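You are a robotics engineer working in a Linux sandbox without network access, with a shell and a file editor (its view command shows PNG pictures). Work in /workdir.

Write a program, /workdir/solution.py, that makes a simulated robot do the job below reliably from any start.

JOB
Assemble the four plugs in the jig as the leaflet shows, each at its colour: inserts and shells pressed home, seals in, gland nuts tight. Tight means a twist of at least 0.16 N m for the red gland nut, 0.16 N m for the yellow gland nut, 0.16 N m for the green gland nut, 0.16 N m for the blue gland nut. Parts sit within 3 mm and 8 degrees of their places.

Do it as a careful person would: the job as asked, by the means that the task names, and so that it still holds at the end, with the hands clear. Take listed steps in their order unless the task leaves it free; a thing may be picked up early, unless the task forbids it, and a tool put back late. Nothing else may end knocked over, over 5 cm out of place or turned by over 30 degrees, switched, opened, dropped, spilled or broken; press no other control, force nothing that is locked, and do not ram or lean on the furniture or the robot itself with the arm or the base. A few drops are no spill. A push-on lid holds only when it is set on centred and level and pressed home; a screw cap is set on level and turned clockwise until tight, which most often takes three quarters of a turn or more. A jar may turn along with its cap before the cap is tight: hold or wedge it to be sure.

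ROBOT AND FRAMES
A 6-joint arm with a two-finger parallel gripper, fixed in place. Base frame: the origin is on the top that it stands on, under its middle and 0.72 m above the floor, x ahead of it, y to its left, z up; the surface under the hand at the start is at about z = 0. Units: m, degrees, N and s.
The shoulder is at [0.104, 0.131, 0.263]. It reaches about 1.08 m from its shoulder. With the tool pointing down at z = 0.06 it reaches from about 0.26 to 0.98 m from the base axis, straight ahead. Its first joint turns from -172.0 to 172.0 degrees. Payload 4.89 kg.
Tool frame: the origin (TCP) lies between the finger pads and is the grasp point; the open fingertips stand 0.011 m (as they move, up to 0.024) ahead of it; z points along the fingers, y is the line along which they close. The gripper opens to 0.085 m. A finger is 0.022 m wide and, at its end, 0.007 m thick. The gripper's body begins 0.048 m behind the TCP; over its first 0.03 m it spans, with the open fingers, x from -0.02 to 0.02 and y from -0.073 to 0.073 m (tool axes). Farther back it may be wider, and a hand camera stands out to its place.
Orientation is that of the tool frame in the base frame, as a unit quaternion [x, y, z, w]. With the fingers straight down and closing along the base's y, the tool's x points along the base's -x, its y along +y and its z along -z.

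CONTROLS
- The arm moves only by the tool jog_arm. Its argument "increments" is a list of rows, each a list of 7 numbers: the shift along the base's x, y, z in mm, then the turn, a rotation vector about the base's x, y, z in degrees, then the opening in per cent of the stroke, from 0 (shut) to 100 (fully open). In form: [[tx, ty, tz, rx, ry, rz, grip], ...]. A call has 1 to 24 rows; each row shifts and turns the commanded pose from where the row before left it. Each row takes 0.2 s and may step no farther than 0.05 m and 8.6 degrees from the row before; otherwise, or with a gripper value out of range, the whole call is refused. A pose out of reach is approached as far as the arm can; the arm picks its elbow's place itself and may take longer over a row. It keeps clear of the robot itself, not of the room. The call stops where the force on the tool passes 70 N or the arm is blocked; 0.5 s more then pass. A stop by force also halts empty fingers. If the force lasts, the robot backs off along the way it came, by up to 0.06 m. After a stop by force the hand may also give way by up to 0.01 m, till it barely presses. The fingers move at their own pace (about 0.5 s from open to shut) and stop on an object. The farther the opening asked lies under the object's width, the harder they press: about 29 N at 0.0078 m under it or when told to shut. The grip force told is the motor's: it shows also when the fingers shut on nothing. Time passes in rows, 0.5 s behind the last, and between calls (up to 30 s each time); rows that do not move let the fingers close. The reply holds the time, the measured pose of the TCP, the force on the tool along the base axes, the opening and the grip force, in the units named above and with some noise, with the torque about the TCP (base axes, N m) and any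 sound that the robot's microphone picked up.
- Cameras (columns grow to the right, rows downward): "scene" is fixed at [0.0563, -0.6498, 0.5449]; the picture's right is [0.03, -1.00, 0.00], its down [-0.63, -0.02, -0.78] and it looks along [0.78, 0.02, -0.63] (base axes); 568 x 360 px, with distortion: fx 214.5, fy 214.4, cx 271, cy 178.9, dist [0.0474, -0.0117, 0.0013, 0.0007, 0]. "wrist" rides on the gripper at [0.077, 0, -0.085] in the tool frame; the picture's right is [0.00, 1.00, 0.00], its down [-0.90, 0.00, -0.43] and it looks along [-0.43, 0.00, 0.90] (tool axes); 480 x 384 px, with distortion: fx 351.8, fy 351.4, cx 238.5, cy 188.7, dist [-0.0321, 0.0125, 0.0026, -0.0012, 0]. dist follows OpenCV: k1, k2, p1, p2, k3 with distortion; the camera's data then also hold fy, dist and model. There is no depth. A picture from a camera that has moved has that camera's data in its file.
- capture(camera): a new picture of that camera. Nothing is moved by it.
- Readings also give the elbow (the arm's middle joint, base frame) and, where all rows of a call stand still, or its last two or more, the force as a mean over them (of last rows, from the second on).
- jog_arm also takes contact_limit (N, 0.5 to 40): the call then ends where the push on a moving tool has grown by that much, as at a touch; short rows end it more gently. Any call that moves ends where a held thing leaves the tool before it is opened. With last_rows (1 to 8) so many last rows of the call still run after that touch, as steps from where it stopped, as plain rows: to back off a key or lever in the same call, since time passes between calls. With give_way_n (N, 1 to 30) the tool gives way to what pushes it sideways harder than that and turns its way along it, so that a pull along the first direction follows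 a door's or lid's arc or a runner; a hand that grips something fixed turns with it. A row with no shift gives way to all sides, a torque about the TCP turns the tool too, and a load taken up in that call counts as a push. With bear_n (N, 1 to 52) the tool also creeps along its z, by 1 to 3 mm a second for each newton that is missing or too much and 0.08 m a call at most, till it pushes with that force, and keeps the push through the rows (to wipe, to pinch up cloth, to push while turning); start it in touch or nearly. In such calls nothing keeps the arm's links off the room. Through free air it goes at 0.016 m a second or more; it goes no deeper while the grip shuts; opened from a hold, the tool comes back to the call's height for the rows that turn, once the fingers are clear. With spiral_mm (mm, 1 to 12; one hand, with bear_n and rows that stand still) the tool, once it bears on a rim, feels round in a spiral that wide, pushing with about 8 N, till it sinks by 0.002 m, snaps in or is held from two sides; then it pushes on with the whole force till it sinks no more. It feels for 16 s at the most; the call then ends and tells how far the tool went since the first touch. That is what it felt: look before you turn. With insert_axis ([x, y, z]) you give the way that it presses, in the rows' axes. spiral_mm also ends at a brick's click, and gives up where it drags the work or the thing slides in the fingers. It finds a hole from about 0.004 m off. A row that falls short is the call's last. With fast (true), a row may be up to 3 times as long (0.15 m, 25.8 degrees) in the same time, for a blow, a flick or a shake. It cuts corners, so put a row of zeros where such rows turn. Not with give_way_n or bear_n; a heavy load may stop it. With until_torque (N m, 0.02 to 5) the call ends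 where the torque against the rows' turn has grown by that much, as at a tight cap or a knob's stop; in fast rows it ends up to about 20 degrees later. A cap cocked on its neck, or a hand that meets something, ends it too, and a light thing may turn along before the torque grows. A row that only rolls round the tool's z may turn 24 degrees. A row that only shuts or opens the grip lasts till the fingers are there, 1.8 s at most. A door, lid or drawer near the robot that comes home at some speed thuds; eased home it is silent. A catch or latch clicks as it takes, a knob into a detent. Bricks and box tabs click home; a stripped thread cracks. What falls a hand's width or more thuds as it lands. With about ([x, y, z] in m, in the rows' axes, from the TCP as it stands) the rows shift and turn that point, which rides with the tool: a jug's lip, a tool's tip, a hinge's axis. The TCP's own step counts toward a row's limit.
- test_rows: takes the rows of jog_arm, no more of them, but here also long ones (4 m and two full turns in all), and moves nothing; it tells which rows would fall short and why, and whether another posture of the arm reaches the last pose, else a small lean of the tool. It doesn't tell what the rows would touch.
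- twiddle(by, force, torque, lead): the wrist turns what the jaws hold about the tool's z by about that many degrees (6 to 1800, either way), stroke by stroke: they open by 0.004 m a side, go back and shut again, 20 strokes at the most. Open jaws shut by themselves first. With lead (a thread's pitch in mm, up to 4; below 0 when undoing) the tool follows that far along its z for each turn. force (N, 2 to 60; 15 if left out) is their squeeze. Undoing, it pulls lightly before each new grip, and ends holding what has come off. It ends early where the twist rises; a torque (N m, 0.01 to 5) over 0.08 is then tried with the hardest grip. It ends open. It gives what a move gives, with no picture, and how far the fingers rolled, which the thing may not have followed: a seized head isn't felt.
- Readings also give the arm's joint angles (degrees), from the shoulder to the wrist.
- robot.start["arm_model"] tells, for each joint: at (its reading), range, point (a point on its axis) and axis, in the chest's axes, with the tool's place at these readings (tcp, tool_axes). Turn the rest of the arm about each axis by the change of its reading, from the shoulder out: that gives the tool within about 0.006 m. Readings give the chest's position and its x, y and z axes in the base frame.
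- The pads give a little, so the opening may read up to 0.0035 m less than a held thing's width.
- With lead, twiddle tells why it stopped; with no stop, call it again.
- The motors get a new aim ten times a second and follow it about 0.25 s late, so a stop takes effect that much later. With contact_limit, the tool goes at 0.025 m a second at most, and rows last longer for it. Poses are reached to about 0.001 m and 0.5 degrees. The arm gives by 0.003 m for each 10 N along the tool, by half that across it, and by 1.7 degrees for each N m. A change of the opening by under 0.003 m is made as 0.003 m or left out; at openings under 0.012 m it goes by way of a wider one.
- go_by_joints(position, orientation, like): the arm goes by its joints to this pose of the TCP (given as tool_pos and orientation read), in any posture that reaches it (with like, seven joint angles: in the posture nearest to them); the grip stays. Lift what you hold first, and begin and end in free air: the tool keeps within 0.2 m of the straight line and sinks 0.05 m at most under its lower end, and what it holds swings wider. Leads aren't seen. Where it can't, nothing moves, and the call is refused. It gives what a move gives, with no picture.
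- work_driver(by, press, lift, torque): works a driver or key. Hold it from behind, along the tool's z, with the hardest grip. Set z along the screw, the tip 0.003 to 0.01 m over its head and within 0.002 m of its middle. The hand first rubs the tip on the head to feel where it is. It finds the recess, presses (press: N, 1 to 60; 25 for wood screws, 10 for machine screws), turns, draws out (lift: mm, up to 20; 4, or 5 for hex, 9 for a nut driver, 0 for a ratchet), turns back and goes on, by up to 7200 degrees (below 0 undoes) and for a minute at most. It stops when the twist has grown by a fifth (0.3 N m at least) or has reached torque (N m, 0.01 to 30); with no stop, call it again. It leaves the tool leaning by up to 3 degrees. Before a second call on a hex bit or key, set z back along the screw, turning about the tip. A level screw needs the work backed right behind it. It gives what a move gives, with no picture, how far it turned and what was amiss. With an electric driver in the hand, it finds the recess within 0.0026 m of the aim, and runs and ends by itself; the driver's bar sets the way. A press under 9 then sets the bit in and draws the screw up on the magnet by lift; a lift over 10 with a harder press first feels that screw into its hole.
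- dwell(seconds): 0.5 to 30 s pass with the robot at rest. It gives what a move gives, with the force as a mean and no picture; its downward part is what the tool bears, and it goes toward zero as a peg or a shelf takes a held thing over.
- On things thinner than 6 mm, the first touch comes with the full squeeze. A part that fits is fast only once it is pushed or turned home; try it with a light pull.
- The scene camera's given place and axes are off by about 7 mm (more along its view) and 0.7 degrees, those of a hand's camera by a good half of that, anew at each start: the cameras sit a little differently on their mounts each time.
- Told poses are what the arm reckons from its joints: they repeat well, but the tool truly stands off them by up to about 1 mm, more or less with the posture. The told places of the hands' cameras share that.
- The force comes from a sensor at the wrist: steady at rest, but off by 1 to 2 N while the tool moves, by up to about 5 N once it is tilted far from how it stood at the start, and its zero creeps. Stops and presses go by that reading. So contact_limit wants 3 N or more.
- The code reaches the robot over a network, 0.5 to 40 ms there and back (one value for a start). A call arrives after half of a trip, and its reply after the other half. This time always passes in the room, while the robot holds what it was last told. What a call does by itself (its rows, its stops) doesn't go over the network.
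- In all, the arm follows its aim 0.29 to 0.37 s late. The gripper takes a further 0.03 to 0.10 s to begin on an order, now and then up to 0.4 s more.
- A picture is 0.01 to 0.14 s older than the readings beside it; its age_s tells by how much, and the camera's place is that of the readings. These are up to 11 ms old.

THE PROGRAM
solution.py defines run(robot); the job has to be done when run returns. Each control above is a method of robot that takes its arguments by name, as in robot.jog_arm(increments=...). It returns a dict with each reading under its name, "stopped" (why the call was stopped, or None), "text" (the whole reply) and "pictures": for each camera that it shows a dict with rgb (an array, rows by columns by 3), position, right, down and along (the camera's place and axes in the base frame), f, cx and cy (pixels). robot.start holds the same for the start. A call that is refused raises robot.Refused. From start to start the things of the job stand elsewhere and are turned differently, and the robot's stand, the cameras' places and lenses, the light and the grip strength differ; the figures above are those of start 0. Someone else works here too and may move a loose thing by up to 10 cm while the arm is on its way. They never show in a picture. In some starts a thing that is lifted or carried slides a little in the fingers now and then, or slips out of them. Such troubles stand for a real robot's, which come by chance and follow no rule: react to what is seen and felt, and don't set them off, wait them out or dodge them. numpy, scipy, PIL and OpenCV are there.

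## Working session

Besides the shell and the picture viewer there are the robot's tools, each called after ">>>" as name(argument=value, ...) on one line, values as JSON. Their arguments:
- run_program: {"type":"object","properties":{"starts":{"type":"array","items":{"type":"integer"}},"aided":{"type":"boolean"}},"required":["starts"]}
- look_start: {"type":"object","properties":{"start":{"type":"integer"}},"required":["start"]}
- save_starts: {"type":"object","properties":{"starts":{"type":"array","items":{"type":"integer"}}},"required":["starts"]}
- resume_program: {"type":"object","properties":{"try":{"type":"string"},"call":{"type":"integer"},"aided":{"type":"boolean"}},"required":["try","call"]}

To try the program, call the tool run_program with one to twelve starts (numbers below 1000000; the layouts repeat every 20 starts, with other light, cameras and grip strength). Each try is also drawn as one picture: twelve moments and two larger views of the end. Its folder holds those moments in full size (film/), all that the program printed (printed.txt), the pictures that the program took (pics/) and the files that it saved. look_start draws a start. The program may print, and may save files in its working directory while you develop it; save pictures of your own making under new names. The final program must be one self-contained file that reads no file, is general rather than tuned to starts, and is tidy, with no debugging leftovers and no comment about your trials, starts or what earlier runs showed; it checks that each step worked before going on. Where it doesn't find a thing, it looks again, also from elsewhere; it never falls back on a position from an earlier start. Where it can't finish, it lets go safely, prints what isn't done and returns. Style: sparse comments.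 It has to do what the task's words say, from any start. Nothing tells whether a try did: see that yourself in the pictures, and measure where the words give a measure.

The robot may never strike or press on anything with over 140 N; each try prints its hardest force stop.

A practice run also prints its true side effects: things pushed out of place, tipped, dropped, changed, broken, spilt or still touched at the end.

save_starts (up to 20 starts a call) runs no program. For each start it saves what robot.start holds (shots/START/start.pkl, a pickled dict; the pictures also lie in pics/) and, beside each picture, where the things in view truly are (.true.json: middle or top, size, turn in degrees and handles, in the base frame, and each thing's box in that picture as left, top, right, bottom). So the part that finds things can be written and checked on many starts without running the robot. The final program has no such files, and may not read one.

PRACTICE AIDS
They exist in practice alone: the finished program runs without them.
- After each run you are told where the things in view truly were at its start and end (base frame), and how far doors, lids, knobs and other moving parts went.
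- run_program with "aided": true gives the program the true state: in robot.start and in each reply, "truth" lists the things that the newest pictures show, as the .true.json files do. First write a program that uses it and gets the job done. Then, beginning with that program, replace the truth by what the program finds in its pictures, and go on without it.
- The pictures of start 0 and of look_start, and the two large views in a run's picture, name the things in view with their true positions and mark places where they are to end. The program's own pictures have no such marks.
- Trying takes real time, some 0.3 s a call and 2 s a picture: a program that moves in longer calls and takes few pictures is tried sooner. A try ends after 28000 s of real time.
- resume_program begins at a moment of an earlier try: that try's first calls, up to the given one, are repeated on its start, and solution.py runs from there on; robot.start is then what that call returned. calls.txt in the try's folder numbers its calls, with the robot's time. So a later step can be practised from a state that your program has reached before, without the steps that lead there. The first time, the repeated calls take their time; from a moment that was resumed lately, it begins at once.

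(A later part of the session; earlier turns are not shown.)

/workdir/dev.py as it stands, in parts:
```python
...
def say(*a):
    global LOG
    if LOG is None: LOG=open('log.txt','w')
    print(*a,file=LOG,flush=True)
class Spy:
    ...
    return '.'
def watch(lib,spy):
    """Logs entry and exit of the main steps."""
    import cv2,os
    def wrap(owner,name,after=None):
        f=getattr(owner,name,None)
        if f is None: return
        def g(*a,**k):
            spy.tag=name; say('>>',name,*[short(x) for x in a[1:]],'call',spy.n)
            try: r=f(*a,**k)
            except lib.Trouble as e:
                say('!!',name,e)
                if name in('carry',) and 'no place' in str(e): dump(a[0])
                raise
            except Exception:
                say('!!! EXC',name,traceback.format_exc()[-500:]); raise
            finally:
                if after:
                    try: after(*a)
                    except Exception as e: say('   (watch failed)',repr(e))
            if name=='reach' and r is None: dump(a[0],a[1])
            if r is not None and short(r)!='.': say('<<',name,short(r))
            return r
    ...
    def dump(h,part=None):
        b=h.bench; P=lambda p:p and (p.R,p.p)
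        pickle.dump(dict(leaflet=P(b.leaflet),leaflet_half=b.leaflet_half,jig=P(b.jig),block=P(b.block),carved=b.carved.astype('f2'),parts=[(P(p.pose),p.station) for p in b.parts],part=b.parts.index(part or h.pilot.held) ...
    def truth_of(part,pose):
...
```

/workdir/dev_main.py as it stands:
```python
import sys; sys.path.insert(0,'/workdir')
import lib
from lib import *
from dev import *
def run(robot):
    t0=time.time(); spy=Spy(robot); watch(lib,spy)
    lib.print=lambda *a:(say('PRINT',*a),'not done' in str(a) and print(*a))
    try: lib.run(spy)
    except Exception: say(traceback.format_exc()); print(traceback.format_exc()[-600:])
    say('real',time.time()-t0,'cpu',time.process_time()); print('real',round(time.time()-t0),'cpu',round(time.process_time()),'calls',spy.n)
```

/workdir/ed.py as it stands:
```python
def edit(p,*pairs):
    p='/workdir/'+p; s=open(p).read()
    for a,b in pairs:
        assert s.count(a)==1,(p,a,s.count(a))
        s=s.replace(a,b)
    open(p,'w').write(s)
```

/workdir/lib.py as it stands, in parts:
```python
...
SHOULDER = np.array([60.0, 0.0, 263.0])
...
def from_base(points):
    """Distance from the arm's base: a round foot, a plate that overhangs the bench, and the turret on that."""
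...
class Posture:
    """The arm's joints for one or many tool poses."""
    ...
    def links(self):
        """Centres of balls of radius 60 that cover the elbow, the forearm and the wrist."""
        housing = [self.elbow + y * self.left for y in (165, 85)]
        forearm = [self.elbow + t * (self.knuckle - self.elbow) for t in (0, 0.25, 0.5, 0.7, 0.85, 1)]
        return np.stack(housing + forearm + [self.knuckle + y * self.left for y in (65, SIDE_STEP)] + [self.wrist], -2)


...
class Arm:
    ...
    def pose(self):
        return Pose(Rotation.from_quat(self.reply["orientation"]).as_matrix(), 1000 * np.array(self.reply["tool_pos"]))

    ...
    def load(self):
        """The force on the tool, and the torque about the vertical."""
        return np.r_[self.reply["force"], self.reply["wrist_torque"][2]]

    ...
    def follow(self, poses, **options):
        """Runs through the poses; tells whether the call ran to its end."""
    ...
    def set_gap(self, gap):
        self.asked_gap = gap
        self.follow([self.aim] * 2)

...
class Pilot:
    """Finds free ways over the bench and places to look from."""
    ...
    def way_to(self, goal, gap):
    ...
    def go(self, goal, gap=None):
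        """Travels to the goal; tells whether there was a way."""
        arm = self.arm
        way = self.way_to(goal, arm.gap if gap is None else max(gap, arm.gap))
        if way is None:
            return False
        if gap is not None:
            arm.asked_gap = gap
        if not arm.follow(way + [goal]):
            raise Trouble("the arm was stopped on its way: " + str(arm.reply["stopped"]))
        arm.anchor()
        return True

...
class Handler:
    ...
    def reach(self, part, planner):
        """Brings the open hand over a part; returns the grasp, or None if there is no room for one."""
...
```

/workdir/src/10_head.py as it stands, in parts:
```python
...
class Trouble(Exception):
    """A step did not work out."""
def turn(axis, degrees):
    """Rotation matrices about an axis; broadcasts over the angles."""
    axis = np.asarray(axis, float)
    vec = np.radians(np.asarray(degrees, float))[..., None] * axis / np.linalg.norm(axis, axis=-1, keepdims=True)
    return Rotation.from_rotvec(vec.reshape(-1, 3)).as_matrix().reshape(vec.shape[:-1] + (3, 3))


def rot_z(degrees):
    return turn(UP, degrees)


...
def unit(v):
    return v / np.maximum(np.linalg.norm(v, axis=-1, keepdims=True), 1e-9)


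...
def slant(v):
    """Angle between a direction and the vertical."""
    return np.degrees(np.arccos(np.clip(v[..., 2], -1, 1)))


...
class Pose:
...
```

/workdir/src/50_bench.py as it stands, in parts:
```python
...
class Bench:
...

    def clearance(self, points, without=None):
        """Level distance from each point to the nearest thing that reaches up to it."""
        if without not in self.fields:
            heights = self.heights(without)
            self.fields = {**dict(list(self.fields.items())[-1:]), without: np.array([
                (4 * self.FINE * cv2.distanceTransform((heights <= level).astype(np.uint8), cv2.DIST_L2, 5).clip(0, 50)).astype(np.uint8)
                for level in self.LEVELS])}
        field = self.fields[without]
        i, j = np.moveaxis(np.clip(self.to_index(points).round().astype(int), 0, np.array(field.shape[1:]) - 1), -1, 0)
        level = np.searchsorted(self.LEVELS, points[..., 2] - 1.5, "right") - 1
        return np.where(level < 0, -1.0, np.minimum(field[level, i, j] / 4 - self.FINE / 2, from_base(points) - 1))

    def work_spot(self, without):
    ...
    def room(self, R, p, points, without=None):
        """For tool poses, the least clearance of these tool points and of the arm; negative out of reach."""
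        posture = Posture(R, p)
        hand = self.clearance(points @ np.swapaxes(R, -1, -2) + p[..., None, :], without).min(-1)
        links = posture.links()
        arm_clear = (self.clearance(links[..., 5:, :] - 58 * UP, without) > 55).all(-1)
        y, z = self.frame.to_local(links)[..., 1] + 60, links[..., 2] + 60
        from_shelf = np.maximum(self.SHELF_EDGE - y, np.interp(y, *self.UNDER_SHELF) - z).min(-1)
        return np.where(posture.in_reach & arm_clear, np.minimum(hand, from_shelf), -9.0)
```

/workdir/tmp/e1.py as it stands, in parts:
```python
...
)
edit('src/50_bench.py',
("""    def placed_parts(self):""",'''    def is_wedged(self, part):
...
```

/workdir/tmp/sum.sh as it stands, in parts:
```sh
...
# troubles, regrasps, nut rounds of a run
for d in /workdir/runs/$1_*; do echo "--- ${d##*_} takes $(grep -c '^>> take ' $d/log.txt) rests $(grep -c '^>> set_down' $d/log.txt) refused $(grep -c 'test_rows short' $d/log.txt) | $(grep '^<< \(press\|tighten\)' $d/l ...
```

```bash
cd /workdir; cat > tmp/reach.py <<'E'
from off import *
D=pickle.load(open('runs/054_start11/reach.pkl','rb'))
import collections
rows=[]
for d in D:
    P=Posture(d['R'],d['p']); L=P.links()[5:]
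    rad=np.linalg.norm((L-SHOULDER)[:,:2],axis=1).min()
    why=str(d['short'])[:75] if d['short'] else 'OK'
    rows.append((d['xy'],bool(P.in_reach),round(float(rad)),round(float(np.linalg.norm(P.knuckle-SHOULDER))),round(float(np.linalg.norm((P.wrist-SHOULDER)[:2]))),round(float(unit(P.knuckle-P.elbow)@-P.out),1),round(float(d['hand'])),round(float(d['room'])),int(slant(-d['R'][:,2])),why))
print(collections.Counter((r[1],r[7]>0,r[-1]=='OK') for r in rows))
seen=set()
for r in sorted(rows,key=lambda r:r[2]):
    if (r[7]<0 or r[-1]!='OK') and (r[0],r[2]//4,r[-1]=='OK') not in seen: seen.add((r[0],r[2]//4,r[-1]=='OK')); print(*r)
E
python tmp/reach.py
```

```text
Counter({(True, True, True): 74, (False, False, False): 32, (True, False, True): 13, (False, False, True): 2, (True, True, False): 1})
(220, -80) False 100 100 239 0.0 2 -9 19 row 12, 13, 14, 15, 16, 17, 18, 19, 20 (row 12: the arm would meet the robo
(220, -80) False 105 110 245 -0.2 1 -9 15 row 18, 19, 20, 21, 22, 23, 24 (row 18: the arm would meet the robot's body
(220, -80) False 116 116 252 -0.1 4 -9 20 row 16, 17, 18, 19, 20, 21 (row 16: the arm would meet the robot's body; sh
(220, -80) False 122 129 261 -0.3 5 -9 20 row 20, 21, 22, 23 (row 20: the arm would meet the robot's body; short by 0
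(220, -80) False 124 136 266 -0.4 10 -9 20 row 22, 23, 24 (row 22: the arm would meet the robot's body; short by 0.006
(220, -80) False 141 141 272 -0.2 12 -9 29 row 20, 21 (row 20: the arm would meet the robot's body; short by 0.004 m a
(220, -80) False 152 153 280 -0.2 7 -9 39 OK
(220, -80) True 156 162 289 -0.4 17 -9 29 OK
(60, -240) False 156 180 305 -0.4 4 -9 15 row 9, 10 (row 9: the arm would meet the robot's body; short by 0.014 m and
(220, -80) True 163 178 300 -0.5 22 -9 29 OK
(220, -80) True 164 188 304 -0.6 25 -9 29 OK
(220, -80) True 168 191 308 -0.6 31 -9 29 OK
(60, -240) False 176 206 326 -0.5 2 -9 20 row 16, 17, 18, 19, 20, 21, 22, 23, 24 (row 16: the arm would meet the robo
(160, -110) True 178 187 302 -0.6 6 -9 39 OK
(200, 0) True 179 191 304 -0.7 5 -9 39 OK
(200, 0) True 181 196 306 -0.7 10 -9 39 OK
(180, 80) True 181 198 306 -0.7 8 -9 39 OK
(220, -80) True 182 183 304 -0.4 26 -9 39 OK
(120, -200) True 198 207 311 -0.4 2 -9 59 OK
(60, -240) False 213 247 358 -0.7 5 -9 30 row 8, 9, 10 (row 8: the arm would meet the robot's body; short by 0.008 m 
(60, -240) False 221 256 367 -0.7 11 -9 29 row 9, 10, 11, 12, 13, 14, 15, 16 (row 9: the arm would meet the robot's bo
(220, -80) True 255 269 344 -0.9 3 3 59 row 10 (row 10: the arm would meet the robot's body; short by 0.011 m and 2
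(60, -240) False 257 293 393 -0.8 12 -9 40 row 10, 11, 12, 13, 14, 15, 16 (row 10: the arm would meet the robot's body
(60, -240) False 266 304 403 -0.8 20 -9 39 row 10, 11, 12, 13, 14, 15, 16 (row 10: the arm would meet the robot's body
(60, -240) False 268 306 406 -0.8 28 -9 39 row 15, 16 (row 15: the arm would meet the robot's body; short by 0.01 m an
(60, -240) False 285 318 405 -0.9 5 -9 50 row 11, 12, 13, 19 (row 11: the arm would meet the robot's body; short by 0
(60, -240) False 301 338 423 -0.9 20 -9 50 row 10, 11 (row 10: the arm would meet the robot's body; short by 0.03 m an
(60, -240) False 310 349 435 -0.9 32 -9 50 row 10, 14, 15, 16 (row 10: the arm would meet the robot's body; short by 0
(60, -240) False 325 359 429 -1.0 13 -9 59 row 11, 12, 13, 14 (row 11: the arm would meet the robot's body; short by 0
(60, -240) False 341 379 448 -1.0 27 -9 59 row 10, 11, 12 (row 10: the arm would meet the robot's body; short by 0.006
(60, -240) False 351 391 460 -1.0 39 -9 59 OK
```

```bash
cd /workdir; python - <<'E'
from ed import edit
edit('src/50_bench.py',('''    def clearance(self, points, without=None):
        """Level distance from each point to the nearest thing that reaches up to it."""
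''','''    def from_things(self, points, without):
        """Level distance from each point to the nearest thing that reaches up to it."""
'''),('''        return np.where(level < 0, -1.0, np.minimum(field[level, i, j] / 4 - self.FINE / 2, from_base(points) - 1))
''','''        return np.where(level < 0, -1.0, field[level, i, j] / 4 - self.FINE / 2)

    def clearance(self, points, without=None):
        return np.minimum(self.from_things(points, without), from_base(points) - 1)
'''),("arm_clear = (self.clearance(links","arm_clear = (self.from_things(links"))
edit('dev.py',("            if name=='reach' and r is None: dump(a[0],a[1])\n","            if name=='reach' and (r is None or (lib.slant(a[1].pose.axis)>30 and a[1].rests)): dump(a[0],a[1])\n"),
("width=h.width),open","width=h.width,rests=[P(x) for x in (part or h.pilot.held).rests],tries=(part or h.pilot.held).tries),open"))
E
cat >> dev.py <<'E'
def drops(lib,spy,count=5,shapes=None):
    """Practice only: lets some parts fall on the way, to rehearse finding and righting them."""
    rng=np.random.default_rng(int(abs(sum(spy.start['pictures']['scene']['rgb'][::7,::7].ravel().tolist())))%100000)
    names=[(s,c) for s in shapes or ('insert','shell','seal','gland nut') for c in lib.COLOURS]
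    todo=[names[i] for i in rng.permutation(len(names))[:count]]; say('== to drop',todo)
    go=lib.Pilot.go
    def dropping(s,goal,gap=None):
        part=s.held
        key=part and next((k for k in todo if k[0]==part.shape.name and part.colour in(k[1],'black')),None)
        if not key or spy.tag=='put_away': return go(s,goal,gap)
        todo.remove(key); arm=s.arm
        way=s.way_to(goal,arm.gap) or []
        if way: arm.follow(way[:max(1,int(len(way)*rng.uniform(0.05,0.7)))])
        if rng.random()<0.7:
            for _ in range(10):
                R=lib.turn(lib.rot_z(rng.uniform(0,360))[:,0],rng.uniform(25,55))@arm.aim.R
                if go(s,lib.Pose(R,np.r_[arm.aim.p[:2],max(arm.aim.p[2],85)])): break
        say('== DROP',part,arm.aim.p); arm.set_gap(arm.gap+14)
        raise lib.Trouble('practice drop')
    lib.Pilot.go=dropping
E
sed 's/watch(lib,spy)/watch(lib,spy); drops(lib,spy)/' dev_main.py > dev_drop.py
./build.sh; cp dev_main.py solution.py
```

```text
(no output)
```

```bash
cd /workdir; sed "s/watch(lib,spy)/watch(lib,spy); import os; int(os.getcwd().split('start')[-1])>=2000 and drops(lib,spy)/" dev_main.py > tmp/x.py; mv tmp/x.py dev_main.py; rm dev_drop.py; cp dev_main.py solution.py; cat solution.py
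```

```text
import sys; sys.path.insert(0,'/workdir')
import lib
from lib import *
from dev import *
def run(robot):
    t0=time.time(); spy=Spy(robot); watch(lib,spy); import os; int(os.getcwd().split('start')[-1])>=2000 and drops(lib,spy)
    lib.print=lambda *a:(say('PRINT',*a),'not done' in str(a) and print(*a))
    try: lib.run(spy)
    except Exception: say(traceback.format_exc()); print(traceback.format_exc()[-600:])
    say('real',time.time()-t0,'cpu',time.process_time()); print('real',round(time.time()-t0),'cpu',round(time.process_time()),'calls',spy.n)
```

>>> run_program(starts=[211,215,216,217,2000,2001,2003,2005,2006,2009,2016,2017], aided=true)

```text
start 211: the program ran to its end; ended at 1202 s after 1027 calls; force stops 0; side effects: none; picture: runs/055_start211/film.png
truly, at the start (base frame, m): cord seal middle [0.423, -0.305, 0.009], turned 7.0 degrees; red pin insert middle [0.785, -0.311, 0.018], turned -172.0 degrees; red plug shell middle [0.162, -0.146, 0.022], turned -84.0 degrees; red gland nut middle [0.841, -0.42, 0.011], turned -33.0 degrees; yellow pin insert middle [0.88, -0.143, 0.022], turned -101.0 degrees; yellow plug shell middle [0.166, -0.281, 0.022], turned -82.0 degrees; yellow gland nut middle [0.719, -0.292, 0.011], turned -146.0 degrees; green pin insert middle [0.626, -0.297, 0.022], turned -152.0 degrees; green plug shell middle [0.368, -0.11, 0.022], turned -48.0 degrees; green gland nut middle [0.677, -0.352, 0.011], turned 97.0 degrees; blue pin insert middle [0.678, -0.136, 0.027], turned -170.0 degrees; blue plug shell middle [0.274, -0.23, 0.022], turned -89.0 degrees; blue gland nut middle [0.868, -0.288, 0.011], turned -60.0 degrees; plug leaflet middle [0.481, -0.515, 0.133], turned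 175.0 degrees
truly, at the end (base frame, m): cord seal middle [0.591, -0.21, 0.076], turned 50.0 degrees; cord seal middle [0.517, -0.21, 0.076], turned 3.0 degrees; cord seal middle [0.443, -0.21, 0.075], turned -40.0 degrees; cord seal middle [0.37, -0.21, 0.075], turned -55.0 degrees; red plug shell middle [0.591, -0.21, 0.053], turned -55.0 degrees; red gland nut middle [0.591, -0.21, 0.077], turned -18.0 degrees; yellow pin insert middle [0.517, -0.21, 0.029], turned 179.0 degrees; yellow plug shell middle [0.517, -0.21, 0.053], turned -53.0 degrees; yellow gland nut middle [0.517, -0.21, 0.077], turned 179.0 degrees; green pin insert middle [0.443, -0.21, 0.029], turned 180.0 degrees; green plug shell middle [0.443, -0.21, 0.052], turned -25.0 degrees; green gland nut middle [0.443, -0.21, 0.077], turned -34.0 degrees; blue plug shell middle [0.369, -0.21, 0.052], turned -106.0 degrees; blue gland nut middle [0.369, -0.21, 0.077], turned 157.0 degrees; plug leaflet middle [0.481, -0.515, 0.133], turned 175.0 degrees; slotted block middle [0.717, -0.162, 0.012], turned -170.0 degrees
truly, parts that move: brown mailer left back ear turns from 90 (shut) to 0 (open) degrees: 0 at the start, 0 to 0 on the way, 0 at the end
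real 1694 cpu 145 calls 1027

start 215: the program ran to its end; ended at 1438 s after 1096 calls; force stops 0; side effects: none; picture: runs/055_start215/film.png
truly, at the start (base frame, m): cord seal middle [0.849, -0.462, 0.009], turned -179.0 degrees; cord seal middle [0.916, -0.508, 0.009], turned -174.0 degrees; cord seal middle [1.008, -0.424, 0.009], turned -172.0 degrees; red pin insert middle [0.515, 0.028, 0.022], turned 25.0 degrees; red plug shell middle [0.896, -0.581, 0.022], turned 79.0 degrees; red gland nut middle [0.578, 0.003, 0.011], turned -171.0 degrees; yellow pin insert middle [0.341, -0.184, 0.027], turned -101.0 degrees; yellow plug shell middle [0.79, -0.519, 0.022], turned -66.0 degrees; yellow gland nut middle [0.573, -0.112, 0.011], turned -18.0 degrees; green pin insert middle [0.456, -0.127, 0.027], turned -14.0 degrees; green plug shell middle [0.589, -0.454, 0.022], turned -137.0 degrees; green gland nut middle [0.719, -0.02, 0.011], turned 109.0 degrees; blue pin insert middle [0.502, -0.227, 0.019], turned -27.0 degrees; blue plug shell middle [0.826, -0.416, 0.022], turned -121.0 degrees; blue gland nut middle [0.498, -0.048, 0.011], turned 74.0 degrees; grey lead middle [0.424, 0.178, 0.003]
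truly, at the end (base frame, m): cord seal middle [0.579, -0.211, 0.076], turned 24.0 degrees; cord seal middle [0.632, -0.264, 0.076], turned 134.0 degrees; cord seal middle [0.684, -0.316, 0.076], turned -101.0 degrees; cord seal middle [0.736, -0.369, 0.076], turned -101.0 degrees; red plug shell middle [0.579, -0.211, 0.053], turned 107.0 degrees; red gland nut middle [0.579, -0.211, 0.077], turned 173.0 degrees; yellow pin insert middle [0.631, -0.264, 0.029], turned -45.0 degrees; yellow plug shell middle [0.631, -0.264, 0.053], turned -52.0 degrees; yellow gland nut middle [0.631, -0.264, 0.077], turned -59.0 degrees; green pin insert middle [0.684, -0.316, 0.029], turned -45.0 degrees; green plug shell middle [0.684, -0.316, 0.053], turned -138.0 degrees; green gland nut middle [0.701, -0.031, 0.011], turned -153.0 degrees; blue plug shell middle [0.736, -0.368, 0.053], turned -121.0 degrees; blue gland nut middle [0.736, -0.368, 0.077], turned -24.0 degrees; plug leaflet middle [0.96, -0.175, 0.133], turned -45.0 degrees; slotted block middle [0.417, -0.151, 0.012], turned -14.0 degrees
green plug: not done: gland nut
real 1959 cpu 262 calls 1096

start 216: the program ran to its end; ended at 1248 s after 973 calls; force stops 0; side effects: none; picture: runs/055_start216/film.png
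truly, at the start (base frame, m): cord seal middle [0.887, -0.32, 0.009], turned 133.0 degrees; cord seal middle [0.835, -0.31, 0.009], turned 12.0 degrees; cord seal middle [0.967, -0.427, 0.009], turned 170.0 degrees; cord seal middle [0.916, -0.421, 0.009], turned -130.0 degrees; red pin insert middle [0.38, -0.02, 0.022], turned 17.0 degrees; red plug shell middle [0.611, -0.564, 0.022], turned 118.0 degrees; red gland nut middle [0.718, 0.105, 0.011], turned 19.0 degrees; yellow pin insert middle [0.422, -0.115, 0.027], turned -38.0 degrees; yellow plug shell middle [0.897, -0.475, 0.022], turned -174.0 degrees; yellow gland nut middle [0.594, -0.082, 0.011], turned -53.0 degrees; green pin insert middle [0.514, -0.103, 0.027], turned -38.0 degrees; green plug shell middle [0.802, -0.458, 0.022], turned -159.0 degrees; green gland nut middle [0.637, 0.006, 0.011], turned 157.0 degrees; blue pin insert middle [0.474, -0.155, 0.027], turned -38.0 degrees; blue plug shell middle [0.835, -0.372, 0.022], turned 45.0 degrees; blue gland nut middle [0.502, 0.064, 0.011], turned 179.0 degrees
truly, at the end (base frame, m): cord seal middle [0.632, -0.264, 0.076], turned 160.0 degrees; cord seal middle [0.579, -0.211, 0.076], turned 38.0 degrees; cord seal middle [0.736, -0.368, 0.076], turned 58.0 degrees; cord seal middle [0.684, -0.316, 0.076], turned -150.0 degrees; red plug shell middle [0.579, -0.211, 0.053], turned 103.0 degrees; red gland nut middle [0.579, -0.211, 0.077], turned -56.0 degrees; yellow pin insert middle [0.631, -0.264, 0.029], turned -44.0 degrees; yellow plug shell middle [0.631, -0.264, 0.053], turned -169.0 degrees; yellow gland nut middle [0.631, -0.264, 0.077], turned -127.0 degrees; green pin insert middle [0.684, -0.316, 0.029], turned -45.0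 degrees; green plug shell middle [0.684, -0.316, 0.053], turned -174.0 degrees; green gland nut middle [0.684, -0.316, 0.077], turned 58.0 degrees; blue plug shell middle [0.736, -0.368, 0.053], turned 60.0 degrees; blue gland nut middle [0.972, -0.495, 0.014], turned -70.0 degrees; plug leaflet middle [0.903, -0.101, 0.133], turned -46.0 degrees; slotted block middle [0.468, -0.109, 0.012], turned -38.0 degrees
blue plug: not done: gland nut
real 1794 cpu 220 calls 973

start 217: the program ran to its end; ended at 1516 s after 1216 calls; force stops 0; side effects: none; picture: runs/055_start217/film.png
truly, at the start (base frame, m): cord seal middle [0.875, -0.393, 0.009], turned 150.0 degrees; cord seal middle [0.889, -0.32, 0.009], turned 174.0 degrees; cord seal middle [0.933, -0.371, 0.009], turned -12.0 degrees; cord seal middle [0.959, -0.487, 0.009], turned 51.0 degrees; red pin insert middle [0.376, -0.095, 0.027], turned -13.0 degrees; red plug shell middle [0.694, -0.568, 0.022], turned -137.0 degrees; red gland nut middle [0.672, 0.049, 0.011], turned -137.0 degrees; yellow pin insert middle [0.361, -0.16, 0.027], turned -13.0 degrees; yellow plug shell middle [0.896, -0.474, 0.022], turned -76.0 degrees; yellow gland nut middle [0.616, -0.066, 0.011], turned -142.0 degrees; green pin insert middle [0.44, -0.11, 0.027], turned -13.0 degrees; green plug shell middle [0.815, -0.426, 0.022], turned 70.0 degrees; green gland nut middle [0.546, -0.065, 0.011], turned -149.0 degrees; blue pin insert middle [0.426, -0.174, 0.027], turned -13.0 degrees; blue plug shell middle [0.836, -0.346, 0.022], turned -61.0 degrees; blue gland nut middle [0.58, 0.113, 0.011], turned 107.0 degrees
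truly, at the end (base frame, m): cord seal middle [0.684, -0.316, 0.076], turned 178.0 degrees; cord seal middle [0.632, -0.264, 0.076], turned -156.0 degrees; cord seal middle [0.736, -0.368, 0.076], turned -86.0 degrees; cord seal middle [0.959, -0.487, 0.009], turned 51.0 degrees; red pin insert middle [0.579, -0.211, 0.029], turned -44.0 degrees; red plug shell middle [0.694, -0.568, 0.022], turned -137.0 degrees; red gland nut middle [0.672, 0.049, 0.011], turned -137.0 degrees; yellow pin insert middle [0.631, -0.264, 0.029], turned 135.0 degrees; yellow plug shell middle [0.631, -0.264, 0.053], turned -136.0 degrees; yellow gland nut middle [0.631, -0.264, 0.077], turned 143.0 degrees; green pin insert middle [0.684, -0.316, 0.029], turned -45.0 degrees; green plug shell middle [0.684, -0.316, 0.053], turned 54.0 degrees; green gland nut middle [0.684, -0.316, 0.077], turned 126.0 degrees; blue plug shell middle [0.736, -0.368, 0.053], turned -90.0 degrees; blue gland nut middle [0.736, -0.368, 0.077], turned 126.0 degrees; plug leaflet middle [0.913, -0.113, 0.133], turned -41.0 degrees
red plug: not done: shell, seal, gland nut
real 2017 cpu 265 calls 1216

start 2000: the program ran to its end; ended at 3152 s after 2423 calls; force stops 0; side effects: none; picture: runs/055_start2000/film.png
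truly, at the start (base frame, m): red pin insert middle [0.418, -0.058, 0.022], turned -82.0 degrees; red plug shell middle [0.803, -0.563, 0.022], turned 108.0 degrees; red gland nut middle [0.494, 0.03, 0.011], turned 43.0 degrees; yellow pin insert middle [0.409, -0.248, 0.027], turned -7.0 degrees; yellow plug shell middle [0.975, -0.437, 0.022], turned -49.0 degrees; yellow gland nut middle [0.637, -0.04, 0.011], turned -178.0 degrees; green pin insert middle [0.483, -0.19, 0.027], turned -7.0 degrees; green plug shell middle [0.695, -0.454, 0.022], turned 45.0 degrees; green gland nut middle [0.539, -0.106, 0.011], turned 154.0 degrees; blue pin insert middle [0.475, -0.256, 0.027], turned -7.0 degrees; blue plug shell middle [0.826, -0.306, 0.022], turned -145.0 degrees; blue gland nut middle [0.6, 0.09, 0.011], turned -105.0 degrees; grey lead middle [0.424, 0.178, 0.003]; black lead middle [0.356, 0.11, 0.003]; grey lead connector middle [0.366, 0.272, 0.007], turned 45.0 degrees; grey lead plug middle [0.328, 0.236, 0.008], turned 45.0 degrees
truly, at the end (base frame, m): cord seal middle [0.683, -0.316, 0.075], turned -121.0 degrees; cord seal middle [0.864, -0.354, 0.006], turned 160.0 degrees; cord seal middle [0.736, -0.368, 0.075], turned -158.0 degrees; red pin insert middle [0.579, -0.211, 0.029], turned -45.0 degrees; red plug shell middle [0.639, -0.429, 0.019], turned 18.0 degrees; red gland nut middle [0.494, 0.03, 0.011], turned 43.0 degrees; yellow pin insert middle [0.631, -0.264, 0.029], turned -45.0 degrees; yellow plug shell middle [0.577, -0.475, 0.019], turned 27.0 degrees; yellow gland nut middle [0.637, -0.04, 0.011], turned -178.0 degrees; green pin insert middle [0.684, -0.316, 0.029], turned -45.0 degrees; green plug shell middle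 [0.683, -0.316, 0.052], turned 61.0 degrees; green gland nut middle [0.683, -0.316, 0.076], turned 117.0 degrees; blue plug shell middle [0.736, -0.368, 0.052], turned 121.0 degrees; blue gland nut middle [0.736, -0.368, 0.077], turned 28.0 degrees; plug leaflet middle [0.872, -0.077, 0.133], turned -44.0 degrees; slotted block middle [0.446, -0.217, 0.012], turned -6.0 degrees
truly, parts that move: brown mailer left inner wall turns from 90 (shut) to 0 (open) degrees: 0 at the start, 0 to 0 on the way, 0 at the end
red plug: not done: shell, seal, gland nut
yellow plug: not done: shell, seal, gland nut
real 3630 cpu 629 calls 2423

start 2001: the program ran to its end; ended at 2138 s after 1508 calls; force stops 0; side effects: none; picture: runs/055_start2001/film.png
truly, at the start (base frame, m): cord seal middle [0.505, -0.36, 0.009], turned -173.0 degrees; cord seal middle [0.258, -0.25, 0.009], turned 133.0 degrees; red pin insert middle [0.867, -0.281, 0.019], turned -94.0 degrees; red plug shell middle [0.272, -0.111, 0.022], turned -31.0 degrees; red gland nut middle [0.807, -0.452, 0.011], turned 77.0 degrees; yellow pin insert middle [0.855, -0.131, 0.022], turned -135.0 degrees; yellow plug shell middle [0.144, -0.308, 0.022], turned -95.0 degrees; yellow gland nut middle [0.649, -0.307, 0.011], turned 153.0 degrees; green pin insert middle [0.708, -0.302, 0.026], turned -175.0 degrees; green plug shell middle [0.213, -0.196, 0.022], turned -165.0 degrees; green gland nut middle [0.772, -0.355, 0.011], turned -82.0 degrees; blue pin insert middle [0.656, -0.17, 0.022], turned -14.0 degrees; blue plug shell middle [0.264, -0.394, 0.022], turned -177.0 degrees; blue gland nut middle [0.836, -0.351, 0.011], turned 107.0 degrees; plug leaflet middle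 [0.542, -0.499, 0.133], turned -180.0 degrees; slotted block middle [0.745, -0.235, 0.012], turned 180.0 degrees
truly, at the end (base frame, m): cord seal middle [0.369, -0.21, 0.075], turned 100.0 degrees; cord seal middle [0.591, -0.21, 0.076], turned 130.0 degrees; cord seal middle [0.517, -0.21, 0.076], turned -15.0 degrees; cord seal middle [0.443, -0.21, 0.076], turned 160.0 degrees; red plug shell middle [0.591, -0.21, 0.053], turned -15.0 degrees; red gland nut middle [0.591, -0.21, 0.077], turned -14.0 degrees; yellow pin insert middle [0.517, -0.21, 0.029], turned 179.0 degrees; yellow plug shell middle [0.517, -0.21, 0.053], turned 13.0 degrees; yellow gland nut middle [0.585, -0.332, 0.011], turned -134.0 degrees; green pin insert middle [0.443, -0.21, 0.029], turned 180.0 degrees; green plug shell middle [0.443, -0.21, 0.053], turned -31.0 degrees; green gland nut middle [0.443, -0.21, 0.077], turned -1.0 degrees; blue plug shell middle [0.369, -0.21, 0.052], turned -116.0 degrees; blue gland nut middle [0.369, -0.21, 0.077], turned -10.0 degrees; plug leaflet middle [0.542, -0.499, 0.133], turned -180.0 degrees; slotted block middle [0.745, -0.234, 0.012], turned -180.0 degrees
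yellow plug: not done: gland nut
real 2860 cpu 560 calls 1508

start 2003: the program ran to its end; ended at 1729 s after 1416 calls; force stops 0; side effects: none; picture: runs/055_start2003/film.png
truly, at the start (base frame, m): cord seal middle [0.373, -0.79, 0.009], turned 169.0 degrees; cord seal middle [0.366, -0.828, 0.009], turned 92.0 degrees; cord seal middle [0.322, -0.943, 0.009], turned -98.0 degrees; red pin insert middle [0.293, -0.263, 0.027], turned -91.0 degrees; red plug shell middle [0.269, -0.775, 0.022], turned -168.0 degrees; red gland nut middle [0.415, -0.3, 0.011], turned 146.0 degrees; yellow pin insert middle [0.265, -0.179, 0.022], turned -106.0 degrees; yellow plug shell middle [0.249, -0.861, 0.022], turned 142.0 degrees; yellow gland nut middle [0.363, -0.416, 0.011], turned -117.0 degrees; green pin insert middle [0.282, -0.362, 0.026], turned -179.0 degrees; green plug shell middle [0.139, -0.754, 0.022], turned 42.0 degrees; green gland nut middle [0.352, -0.294, 0.011], turned -2.0 degrees; blue pin insert middle [0.225, -0.328, 0.027], turned -91.0 degrees; blue plug shell middle [0.351, -0.671, 0.022], turned 22.0 degrees; blue gland nut middle [0.464, -0.232, 0.011], turned 116.0 degrees; slotted block middle [0.259, -0.295, 0.012], turned -91.0 degrees
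truly, at the end (base frame, m): cord seal middle [0.287, -0.776, 0.006], turned 52.0 degrees; cord seal middle [0.26, -0.533, 0.075], turned 143.0 degrees; cord seal middle [0.26, -0.606, 0.075], turned 119.0 degrees; cord seal middle [0.26, -0.681, 0.075], turned -135.0 degrees; red pin insert middle [0.26, -0.459, 0.029], turned -90.0 degrees; red plug shell middle [0.228, -0.793, 0.019], turned -13.0 degrees; red gland nut middle [0.415, -0.3, 0.011], turned 146.0 degrees; yellow pin insert middle [0.26, -0.533, 0.029], turned -91.0 degrees; yellow plug shell middle [0.26, -0.533, 0.052], turned 111.0 degrees; yellow gland nut middle [0.26, -0.533, 0.077], turned 180.0 degrees; green pin insert middle [0.26, -0.607, 0.029], turned 89.0 degrees; green plug shell middle [0.26, -0.607, 0.052], turned 14.0 degrees; green gland nut middle [0.26, -0.607, 0.077], turned -1.0 degrees; blue plug shell middle [0.26, -0.681, 0.053], turned 52.0 degrees; blue gland nut middle [0.26, -0.681, 0.077], turned -31.0 degrees; plug leaflet middle [0.554, -0.537, 0.133], turned -91.0 degrees
red plug: not done: shell, seal, gland nut
real 2254 cpu 278 calls 1416

start 2005: the program ran to its end; ended at 2801 s after 2113 calls; force stops 0; side effects: none; picture: runs/055_start2005/film.png
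truly, at the start (base frame, m): red pin insert middle [0.42, 0.019, 0.022], turned 74.0 degrees; red plug shell middle [0.766, -0.576, 0.022], turned 38.0 degrees; red gland nut middle [0.538, -0.009, 0.011], turned -52.0 degrees; yellow pin insert middle [0.286, -0.116, 0.022], turned 140.0 degrees; yellow plug shell middle [0.829, -0.52, 0.022], turned 133.0 degrees; yellow gland nut middle [0.583, -0.113, 0.011], turned -20.0 degrees; green pin insert middle [0.498, -0.153, 0.027], turned -24.0 degrees; green plug shell middle [0.774, -0.451, 0.022], turned -46.0 degrees; green gland nut middle [0.533, -0.088, 0.011], turned -35.0 degrees; blue pin insert middle [0.487, -0.25, 0.027], turned -125.0 degrees; blue plug shell middle [0.884, -0.421, 0.022], turned 165.0 degrees; blue gland nut middle [0.532, 0.081, 0.011], turned 116.0 degrees; slotted block middle [0.454, -0.169, 0.012], turned -24.0 degrees
truly, at the end (base frame, m): cord seal middle [0.579, -0.212, 0.075], turned -49.0 degrees; cord seal middle [0.792, -0.281, 0.009], turned 150.0 degrees; cord seal middle [0.683, -0.316, 0.076], turned 115.0 degrees; cord seal middle [0.736, -0.369, 0.076], turned -121.0 degrees; red plug shell middle [0.579, -0.212, 0.052], turned -36.0 degrees; red gland nut middle [0.579, -0.212, 0.076], turned 169.0 degrees; yellow pin insert middle [0.631, -0.264, 0.029], turned -44.0 degrees; yellow plug shell middle [0.443, -0.411, 0.019], turned -147.0 degrees; yellow gland nut middle [0.583, -0.113, 0.011], turned -20.0 degrees; green pin insert middle [0.684, -0.316, 0.029], turned -45.0 degrees; green plug shell middle [0.684, -0.316, 0.053], turned -28.0 degrees; green gland nut middle [0.684, -0.316, 0.077], turned -31.0 degrees; blue plug shell middle [0.736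, -0.368, 0.053], turned 90.0 degrees; blue gland nut middle [0.736, -0.368, 0.077], turned 119.0 degrees; plug leaflet middle [0.832, -0.08, 0.133], turned -45.0 degrees; slotted block middle [0.454, -0.169, 0.012], turned -24.0 degrees
truly, parts that move: brown mailer left inner wall turns from 90 (shut) to 0 (open) degrees: 0 at the start, 0 to 0 on the way, 0 at the end; brown mailer left lid wing turns from 90 (shut) to 0 (open) degrees: 0 at the start, 0 to 0 on the way, 0 at the end
yellow plug: not done: shell, seal, gland nut
real 3254 cpu 552 calls 2113

start 2006: the program ran to its end; ended at 1832 s after 1330 calls; force stops 0; side effects: none; picture: runs/055_start2006/film.png
truly, at the start (base frame, m): cord seal middle [0.412, -0.746, 0.009], turned -70.0 degrees; cord seal middle [0.419, -0.695, 0.009], turned -71.0 degrees; cord seal middle [0.375, -0.858, 0.009], turned 97.0 degrees; cord seal middle [0.365, -0.813, 0.009], turned 167.0 degrees; red pin insert middle [0.25, -0.278, 0.027], turned -95.0 degrees; red plug shell middle [0.221, -0.89, 0.022], turned 126.0 degrees; red gland nut middle [0.49, -0.401, 0.011], turned -100.0 degrees; yellow pin insert middle [0.373, -0.222, 0.022], turned -142.0 degrees; yellow plug shell middle [0.373, -0.943, 0.022], turned 87.0 degrees; yellow gland nut middle [0.32, -0.367, 0.011], turned -29.0 degrees; green pin insert middle [0.263, -0.377, 0.026], turned -172.0 degrees; green plug shell middle [0.117, -0.658, 0.022], turned 149.0 degrees; green gland nut middle [0.419, -0.372, 0.011], turned -101.0 degrees; blue pin insert middle [0.178, -0.338, 0.027], turned -95.0 degrees; blue plug shell middle [0.305, -0.763, 0.022], turned 145.0 degrees; blue gland nut middle [0.599, -0.241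, 0.011], turned -128.0 degrees
truly, at the end (base frame, m): 
red plug: not done: shell, seal, gland nut
yellow plug: not done: gland nut
green plug: not done: gland nut
blue plug: not done: gland nut
real 2445 cpu 461 calls 1330

start 2009: the program ran to its end; ended at 2468 s after 1866 calls; force stops 0; side effects: none; picture: runs/055_start2009/film.png
truly, at the start (base frame, m): cord seal middle [0.377, -0.626, 0.009], turned 83.0 degrees; cord seal middle [0.471, -0.816, 0.009], turned -83.0 degrees; cord seal middle [0.433, -0.882, 0.009], turned 9.0 degrees; cord seal middle [0.479, -0.943, 0.009], turned 172.0 degrees; red pin insert middle [0.256, -0.254, 0.027], turned -82.0 degrees; red plug shell middle [0.154, -0.899, 0.022], turned -63.0 degrees; red gland nut middle [0.368, -0.237, 0.011], turned -4.0 degrees; yellow pin insert middle [0.191, -0.263, 0.027], turned -82.0 degrees; yellow plug shell middle [0.256, -0.772, 0.022], turned -122.0 degrees; yellow gland nut middle [0.327, -0.411, 0.011], turned -79.0 degrees; green pin insert middle [0.354, -0.31, 0.019], turned -37.0 degrees; green plug shell middle [0.289, -0.879, 0.022], turned 105.0 degrees; green gland nut middle [0.356, -0.348, 0.011], turned -99.0 degrees; blue pin insert middle [0.249, -0.4, 0.019], turned 171.0 degrees; blue plug shell middle [0.351, -0.779, 0.022], turned 131.0 degrees; blue gland nut middle [0.429, -0.234, 0.011], turned -9.0 degrees
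truly, at the end (base frame, m): cord seal middle [0.336, -0.842, 0.009], turned 93.0 degrees; cord seal middle [0.26, -0.607, 0.075], turned -67.0 degrees; cord seal middle [0.433, -0.882, 0.009], turned 9.0 degrees; cord seal middle [0.479, -0.943, 0.009], turned 172.0 degrees; red pin insert middle [0.26, -0.459, 0.029], turned -90.0 degrees; red plug shell middle [0.109, -0.464, 0.019], turned -55.0 degrees; red gland nut middle [0.368, -0.237, 0.011], turned -4.0 degrees; yellow pin insert middle [0.26, -0.533, 0.029], turned -90.0 degrees; yellow plug shell middle [0.083, -0.373, 0.019], turned 160.0 degrees; yellow gland nut middle [0.327, -0.411, 0.011], turned -79.0 degrees; green pin insert middle [0.26, -0.607, 0.029], turned -90.0 degrees; green plug shell middle [0.26, -0.607, 0.052], turned 150.0 degrees; green gland nut middle [0.26, -0.607, 0.076], turned -169.0 degrees; blue pin insert middle [0.26, -0.681, 0.029], turned -89.0 degrees; blue plug shell middle [-0.009, -0.653, 0.019], turned 1.0 degrees; plug leaflet middle [0.539, -0.55, 0.133], turned -91.0 degrees
red plug: not done: shell, seal, gland nut
yellow plug: not done: shell, seal, gland nut
blue plug: not done: shell, seal, gland nut
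real 2984 cpu 517 calls 1866

start 2016: the program ran to its end; ended at 3280 s after 2414 calls; force stops 0; side effects: none; picture: runs/055_start2016/film.png
truly, at the start (base frame, m): cord seal middle [0.887, -0.32, 0.009], turned 133.0 degrees; cord seal middle [0.835, -0.31, 0.009], turned 12.0 degrees; cord seal middle [0.967, -0.427, 0.009], turned 170.0 degrees; cord seal middle [0.916, -0.421, 0.009], turned -130.0 degrees; red pin insert middle [0.38, -0.02, 0.022], turned 17.0 degrees; red plug shell middle [0.611, -0.564, 0.022], turned 118.0 degrees; red gland nut middle [0.718, 0.105, 0.011], turned 19.0 degrees; yellow pin insert middle [0.422, -0.115, 0.027], turned -38.0 degrees; yellow plug shell middle [0.897, -0.475, 0.022], turned -174.0 degrees; yellow gland nut middle [0.594, -0.082, 0.011], turned -53.0 degrees; green pin insert middle [0.514, -0.103, 0.027], turned -38.0 degrees; green plug shell middle [0.802, -0.458, 0.022], turned -159.0 degrees; green gland nut middle [0.637, 0.006, 0.011], turned 157.0 degrees; blue pin insert middle [0.474, -0.155, 0.027], turned -38.0 degrees; blue plug shell middle [0.835, -0.372, 0.022], turned 45.0 degrees; blue gland nut middle [0.502, 0.064, 0.011], turned 179.0 degrees
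truly, at the end (base frame, m): cord seal middle [0.579, -0.212, 0.076], turned 70.0 degrees; cord seal middle [0.749, -0.278, 0.009], turned 7.0 degrees; cord seal middle [0.967, -0.427, 0.009], turned 170.0 degrees; cord seal middle [0.631, -0.264, 0.076], turned 166.0 degrees; red plug shell middle [0.579, -0.211, 0.053], turned -167.0 degrees; red gland nut middle [0.579, -0.211, 0.077], turned -57.0 degrees; yellow pin insert middle [0.631, -0.264, 0.029], turned -45.0 degrees; yellow plug shell middle [0.631, -0.264, 0.053], turned 170.0 degrees; yellow gland nut middle [0.576, -0.032, 0.011], turned 106.0 degrees; green pin insert middle [0.684, -0.316, 0.029], turned 135.0 degrees; green plug shell middle [0.476, -0.262, 0.019], turned 149.0 degrees; green gland nut middle [0.637, 0.006, 0.011], turned 157.0 degrees; blue pin insert middle [0.736, -0.368, 0.029], turned -45.0 degrees; blue plug shell middle [0.576, -0.362, 0.019], turned -29.0 degrees; blue gland nut middle [0.557, 0.027, 0.011], turned -176.0 degrees; plug leaflet middle [0.903, -0.101, 0.133], turned -46.0 degrees
yellow plug: not done: gland nut
green plug: not done: shell, seal, gland nut
blue plug: not done: shell, seal, gland nut
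real 3637 cpu 706 calls 2414

start 2017: the program ran to its end; ended at 1691 s after 1260 calls; force stops 0; side effects: none; picture: runs/055_start2017/film.png
truly, at the start (base frame, m): cord seal middle [0.875, -0.393, 0.009], turned 150.0 degrees; cord seal middle [0.889, -0.32, 0.009], turned 174.0 degrees; cord seal middle [0.933, -0.371, 0.009], turned -12.0 degrees; cord seal middle [0.959, -0.487, 0.009], turned 51.0 degrees; red pin insert middle [0.376, -0.095, 0.027], turned -13.0 degrees; red plug shell middle [0.694, -0.568, 0.022], turned -137.0 degrees; red gland nut middle [0.672, 0.049, 0.011], turned -137.0 degrees; yellow pin insert middle [0.361, -0.16, 0.027], turned -13.0 degrees; yellow plug shell middle [0.896, -0.474, 0.022], turned -76.0 degrees; yellow gland nut middle [0.616, -0.066, 0.011], turned -142.0 degrees; green pin insert middle [0.44, -0.11, 0.027], turned -13.0 degrees; green plug shell middle [0.815, -0.426, 0.022], turned 70.0 degrees; green gland nut middle [0.546, -0.065, 0.011], turned -149.0 degrees; blue pin insert middle [0.426, -0.174, 0.027], turned -13.0 degrees; blue plug shell middle [0.836, -0.346, 0.022], turned -61.0 degrees; blue gland nut middle [0.58, 0.113, 0.011], turned 107.0 degrees
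truly, at the end (base frame, m): 
red plug: not done: gland nut
real 2245 cpu 324 calls 1260
```

```bash
cd /workdir; for d in runs/055_*; do echo "--- ${d##*_}"; grep "^PRINT\|DROP\|EXC" $d/log.txt | grep -v "assembled\|practice drop\|not done" | sed 's/PRINT Trouble: //; s/the arm was stopped on its way: stopped in row [0-9]*://; s/== DROP/DROP/; s/there was //; s/the //g' | cut -c1-50 | uniq -c | tr -s ' ' | tr '\n' ';'; echo; done
```

```text
--- start2000
 1 DROP yellow insert [ 408.5 -247.6 115. ]; 1 DROP red shell [ 757.1 -545.7 85. ]; 1 could not turn red shell upright.; 1 DROP yellow shell [ 738.1 -415.5 92.9]; 1 could not turn yellow shell upright.; 1 DROP blue shell [ 796.2 -328.3 88.7]; 1 could not turn red shell upright.; 1 no room to take red shell.; 2 could not turn yellow shell upright.; 2 could not turn red shell upright.; 2 could not turn yellow shell upright.; 2 could not turn red shell upright.; 2 could not turn yellow shell upright.; 1 DROP seal [ 828.7 -384.1 104.6];
--- start2001
 1 red insert is not where it was.; 1 DROP green insert [ 707.7 -304. 130. ]; 1 no room to take green insert.; 1 DROP seal [ 554. -288.3 100.6]; 1 DROP yellow gland nut [ 649.3 -306.4 103.9]; 1 no room to take yellow gland nut.; 1 DROP green gland nut [ 688.8 -320.9 130.4]; 1 no room to take green gland nut.; 1 DROP blue gland nut [ 769.9 -340.1 116.6]; 2 no room to take yellow gland nut.; 1 no room to take green gland nut.; 4 no room to take yellow gland nut.;
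--- start2003
 1 DROP red shell [ 268.5 -775. 100. ]; 1 could not turn red shell upright.; 1 DROP green shell [ 138.8 -754. 100. ]; 1 green shell has moved.; 1 could not turn red shell upright.; 1 no room to take red shell.; 1 green shell is not where it was.; 4 no room to take red shell.; 1 DROP seal [ 314.3 -729.7 128.7]; 1 DROP seal [ 315.5 -661.7 125.8];
--- start2005
 1 DROP blue insert [ 635.9 -322.8 110.8]; 2 no room to take blue insert.; 1 fingers met something on way to blue insert.; 1 DROP yellow shell [ 608.2 -440.7 85.5]; 1 could not turn yellow shell upright.; 1 green shell has moved.; 1 green shell is not where it was.; 6 could not turn yellow shell upright.; 1 DROP seal [ 792.1 -280.9 103.5]; 1 DROP red gland nut [549.9 -39.4 86.6]; 3 no room to take red gland nut.;
--- start2006
 1 DROP red shell [ 233.7 -847.4 99.5]; 2 could not turn red shell upright.; 5 no room to take red shell.; 1 DROP seal [ 419.4 -694.8 115. ]; 1 DROP yellow gland nut [ 313.9 -400.4 88.5]; 1 no room to take yellow gland nut.; 1 DROP green gland nut [ 389.8 -443.5 92.8]; 1 no room to take green gland nut.; 1 DROP blue gland nut [ 388.4 -250.7 85. ]; 1 no room to take blue gland nut.; 2 no room to take yellow gland nut.; 2 no room to take green gland nut.; 2 no room to take blue gland nut.; 2 no room to take yellow gland nut.; 2 no room to take green gland nut.; 2 no room to take blue gland nut.; 2 no room to take yellow gland nut.; 2 no room to take green gland nut.; 2 no room to take blue gland nut.;
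--- start2009
 1 DROP red shell [ 222.6 -739.5 98.8]; 1 could not turn red shell upright.; 1 DROP yellow shell [ 261.7 -774. 100. ]; 1 no room to take yellow shell.; 1 DROP blue shell [ 303.9 -731.7 98.2]; 1 could not turn blue shell upright.; 1 could not turn red shell upright.; 1 no room to take red shell.; 2 could not turn yellow shell upright.; 1 could not turn blue shell upright.; 1 no room to take blue shell.; 2 no room to take red shell.; 2 no room to take yellow shell.; 2 no room to take blue shell.; 2 no room to take red shell.; 2 no room to take yellow shell.; 2 no room to take blue shell.; 1 DROP seal [ 376.5 -626.5 115. ]; 1 DROP green gland nut [ 327.9 -478.2 104.5];
--- start2016
 1 DROP green insert [ 547. -132. 115.]; 1 DROP green shell [ 771.5 -419. 98.7]; 1 held thing left tool; commanded pose is now measu; 1 DROP blue shell [ 834.4 -372.8 100. ]; 1 found no place for blue shell.; 1 held thing left tool; commanded pose is now measu; 1 could not lift green shell.; 1 held thing left tool; commanded pose is now measu; 1 could not turn blue shell upright.; 1 could not turn green shell upright.; 1 held thing left tool; commanded pose is now measu; 2 could not turn blue shell upright.; 2 could not turn green shell upright.; 2 could not turn blue shell upright.; 1 DROP seal [ 749.1 -277.7 127.6]; 1 DROP yellow gland nut [ 605.7 -108.1 130.2]; 7 no room to take yellow gland nut.;
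--- start2017
 1 DROP red insert [ 500.3 -160.1 115. ]; 1 found no place for red insert.; 1 DROP green insert [ 439.9 -109.4 115. ]; 1 DROP seal [ 888.7 -320. 104.5]; 1 fingers did not close on seal.; 1 DROP seal [ 672.3 -373.5 130. ]; 1 DROP red gland nut [657.9 -31.7 210. ]; 7 no room to take red gland nut.;
--- start211

--- start215
 1 fingers did not close on seal.; 1 seal is not where it was.; 1 could not lift green gland nut.; 1 held thing left tool; commanded pose is now measu; 6 no room to take green gland nut.;
--- start216
 1 blue shell slipped out.; 1 held thing left tool; commanded pose is now measu; 7 no room to take blue gland nut.;
--- start217
 2 red shell does not sit on its plug.; 1 no room to take yellow shell.; 2 red shell does not sit on its plug.; 4 no room to take red shell.;
```

```bash
cd /workdir; grep -n "DROP red shell" runs/055_start2000/log.txt; awk '/DROP red shell/{f=1} f' runs/055_start2000/log.txt | grep -v "^[0-9]* t=\|capture\|^>> check_hold\|^<< check_hold\|has_moved\|^>> let_go\|^>> locate" | cut -c1-170 | head -70
```

```text
356:== DROP red shell [ 757.1 -545.7   85. ]
== DROP red shell [ 757.1 -545.7   85. ]
!! carry practice drop
!! move_on practice drop
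!! install practice drop
PRINT Trouble: practice drop.
>> recover call 285
>> install shell red call 287
>> take call 287
== stock red shell <709.5 -543.9 17.3 tilt 120.7 x@13>
>> move_on red shell red call 303
== located red shell <709.1 -544.7 18.6 tilt 121.0 x@13> err [ 0.1 -0.7 -0.4] true tilt 122
>> reach red shell . call 309
<< reach <711.7 -543.9 38.7 tilt 169.0 x@18>
== hover red shell 0.63 err [ 0.1 -0.7 -0.4] true tilt 122
>> pick red shell <711.7 -543.9 38.7 tilt 169.0 x@18> call 313
>> carry . call 316
== in hand [-6.6 -0.3 19. ] lean -110.8 0.72 err [-0.2  0.1 -0.1] true tilt 122
== in hand [-6.6 -0.3 19.1] lean -111.3 0.67 err [0.2 0.6 0.4] true tilt 90
<< carry (<459.5 -319.8 18.7 tilt 90.0 x@180>, False)
>> set_down <459.5 -319.8 18.7 tilt 90.0 x@180> call 321
<< move_on False
>> move_on red shell red call 325
== located red shell <448.3 -319.0 19.2 tilt 122.4 x@-6> err [-0.7 -0.   0.2] true tilt 122
>> reach red shell . call 332
== dumped 335
<< reach <450.6 -318.9 39.3 tilt 167.6 x@3>
== hover red shell 0.85 err [-0.7 -0.   0.2] true tilt 122
>> pick red shell <450.6 -318.9 39.3 tilt 167.6 x@3> call 336
>> carry . call 339
== in hand [-6.7 -0.2 19.8] lean -110.1 0.7 err [-0.5  0.1 -0.2] true tilt 122
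== in hand [-6.6 -0.3 19.8] lean -110.1 0.67 err [ 0.3  0.6 -0.7] true tilt 89
<< carry (<459.5 -319.8 18.7 tilt 90.0 x@-150>, False)
>> set_down <459.5 -319.8 18.7 tilt 90.0 x@-150> call 344
<< move_on False
>> move_on red shell red call 348
== located red shell <449.7 -323.8 19.3 tilt 121.9 x@33> err [-0.3  0.2  0.3] true tilt 122
>> reach red shell . call 355
== dumped 358
<< reach <451.8 -322.4 39.4 tilt 168.1 x@34>
== hover red shell 0.86 err [-0.3  0.2  0.3] true tilt 122
>> pick red shell <451.8 -322.4 39.4 tilt 168.1 x@34> call 359
>> carry . call 362
== in hand [-7.2 -0.2 19.4] lean -110.1 0.7 err [0.  1.1 0.6] true tilt 121
== in hand [-7.  -0.4 19.3] lean -110.0 0.77 err [-0.2  1.3 -0.5] true tilt 89
<< carry (<545.0 -404.0 18.7 tilt 90.0 x@-120>, False)
>> set_down <545.0 -404.0 18.7 tilt 90.0 x@-120> call 367
<< move_on False
>> move_on red shell red call 371
== located red shell <539.8 -413.0 19.0 tilt 122.4 x@59> err [-0.2  0.  -0. ] true tilt 122
>> reach red shell . call 378
== dumped 381
<< reach <540.8 -410.9 39.1 tilt 167.6 x@63>
== hover red shell 0.87 err [-0.2  0.  -0. ] true tilt 122
>> pick red shell <540.8 -410.9 39.1 tilt 167.6 x@63> call 382
>> carry . call 385
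== in hand [-7.1 -0.2 19.6] lean -110.2 0.77 err [-0.2  0.3 -0.5] true tilt 122
== in hand [-7.1 -0.3 19.6] lean -110.2 0.79 err [-1.   0.7 -0.3] true tilt 89
<< carry (<545.0 -404.0 18.7 tilt 90.0 x@-90>, False)
>> set_down <545.0 -404.0 18.7 tilt 90.0 x@-90> call 391
<< move_on False
>> move_on red shell red call 395
== located red shell <549.8 -413.7 18.2 tilt 119.6 x@84> err [-0.2  0.3 -0.8] true tilt 118
>> reach red shell . call 402
== dumped 405
<< reach <550.3 -410.4 38.2 tilt 170.4 x@81>
== hover red shell 0.84 err [-0.2  0.3 -0.8] true tilt 118
>> pick red shell <550.3 -410.4 38.2 tilt 170.4 x@81> call 406
>> carry . call 409
== in hand [-7.7 -0.2 19.7] lean -109.7 0.8 err [-0.2  0.5  0.1] true tilt 118
== in hand [-7.7 -0.3 19.5] lean -109.5 0.78 err [ 0.2 -0.8 -0.3] true tilt 89
```

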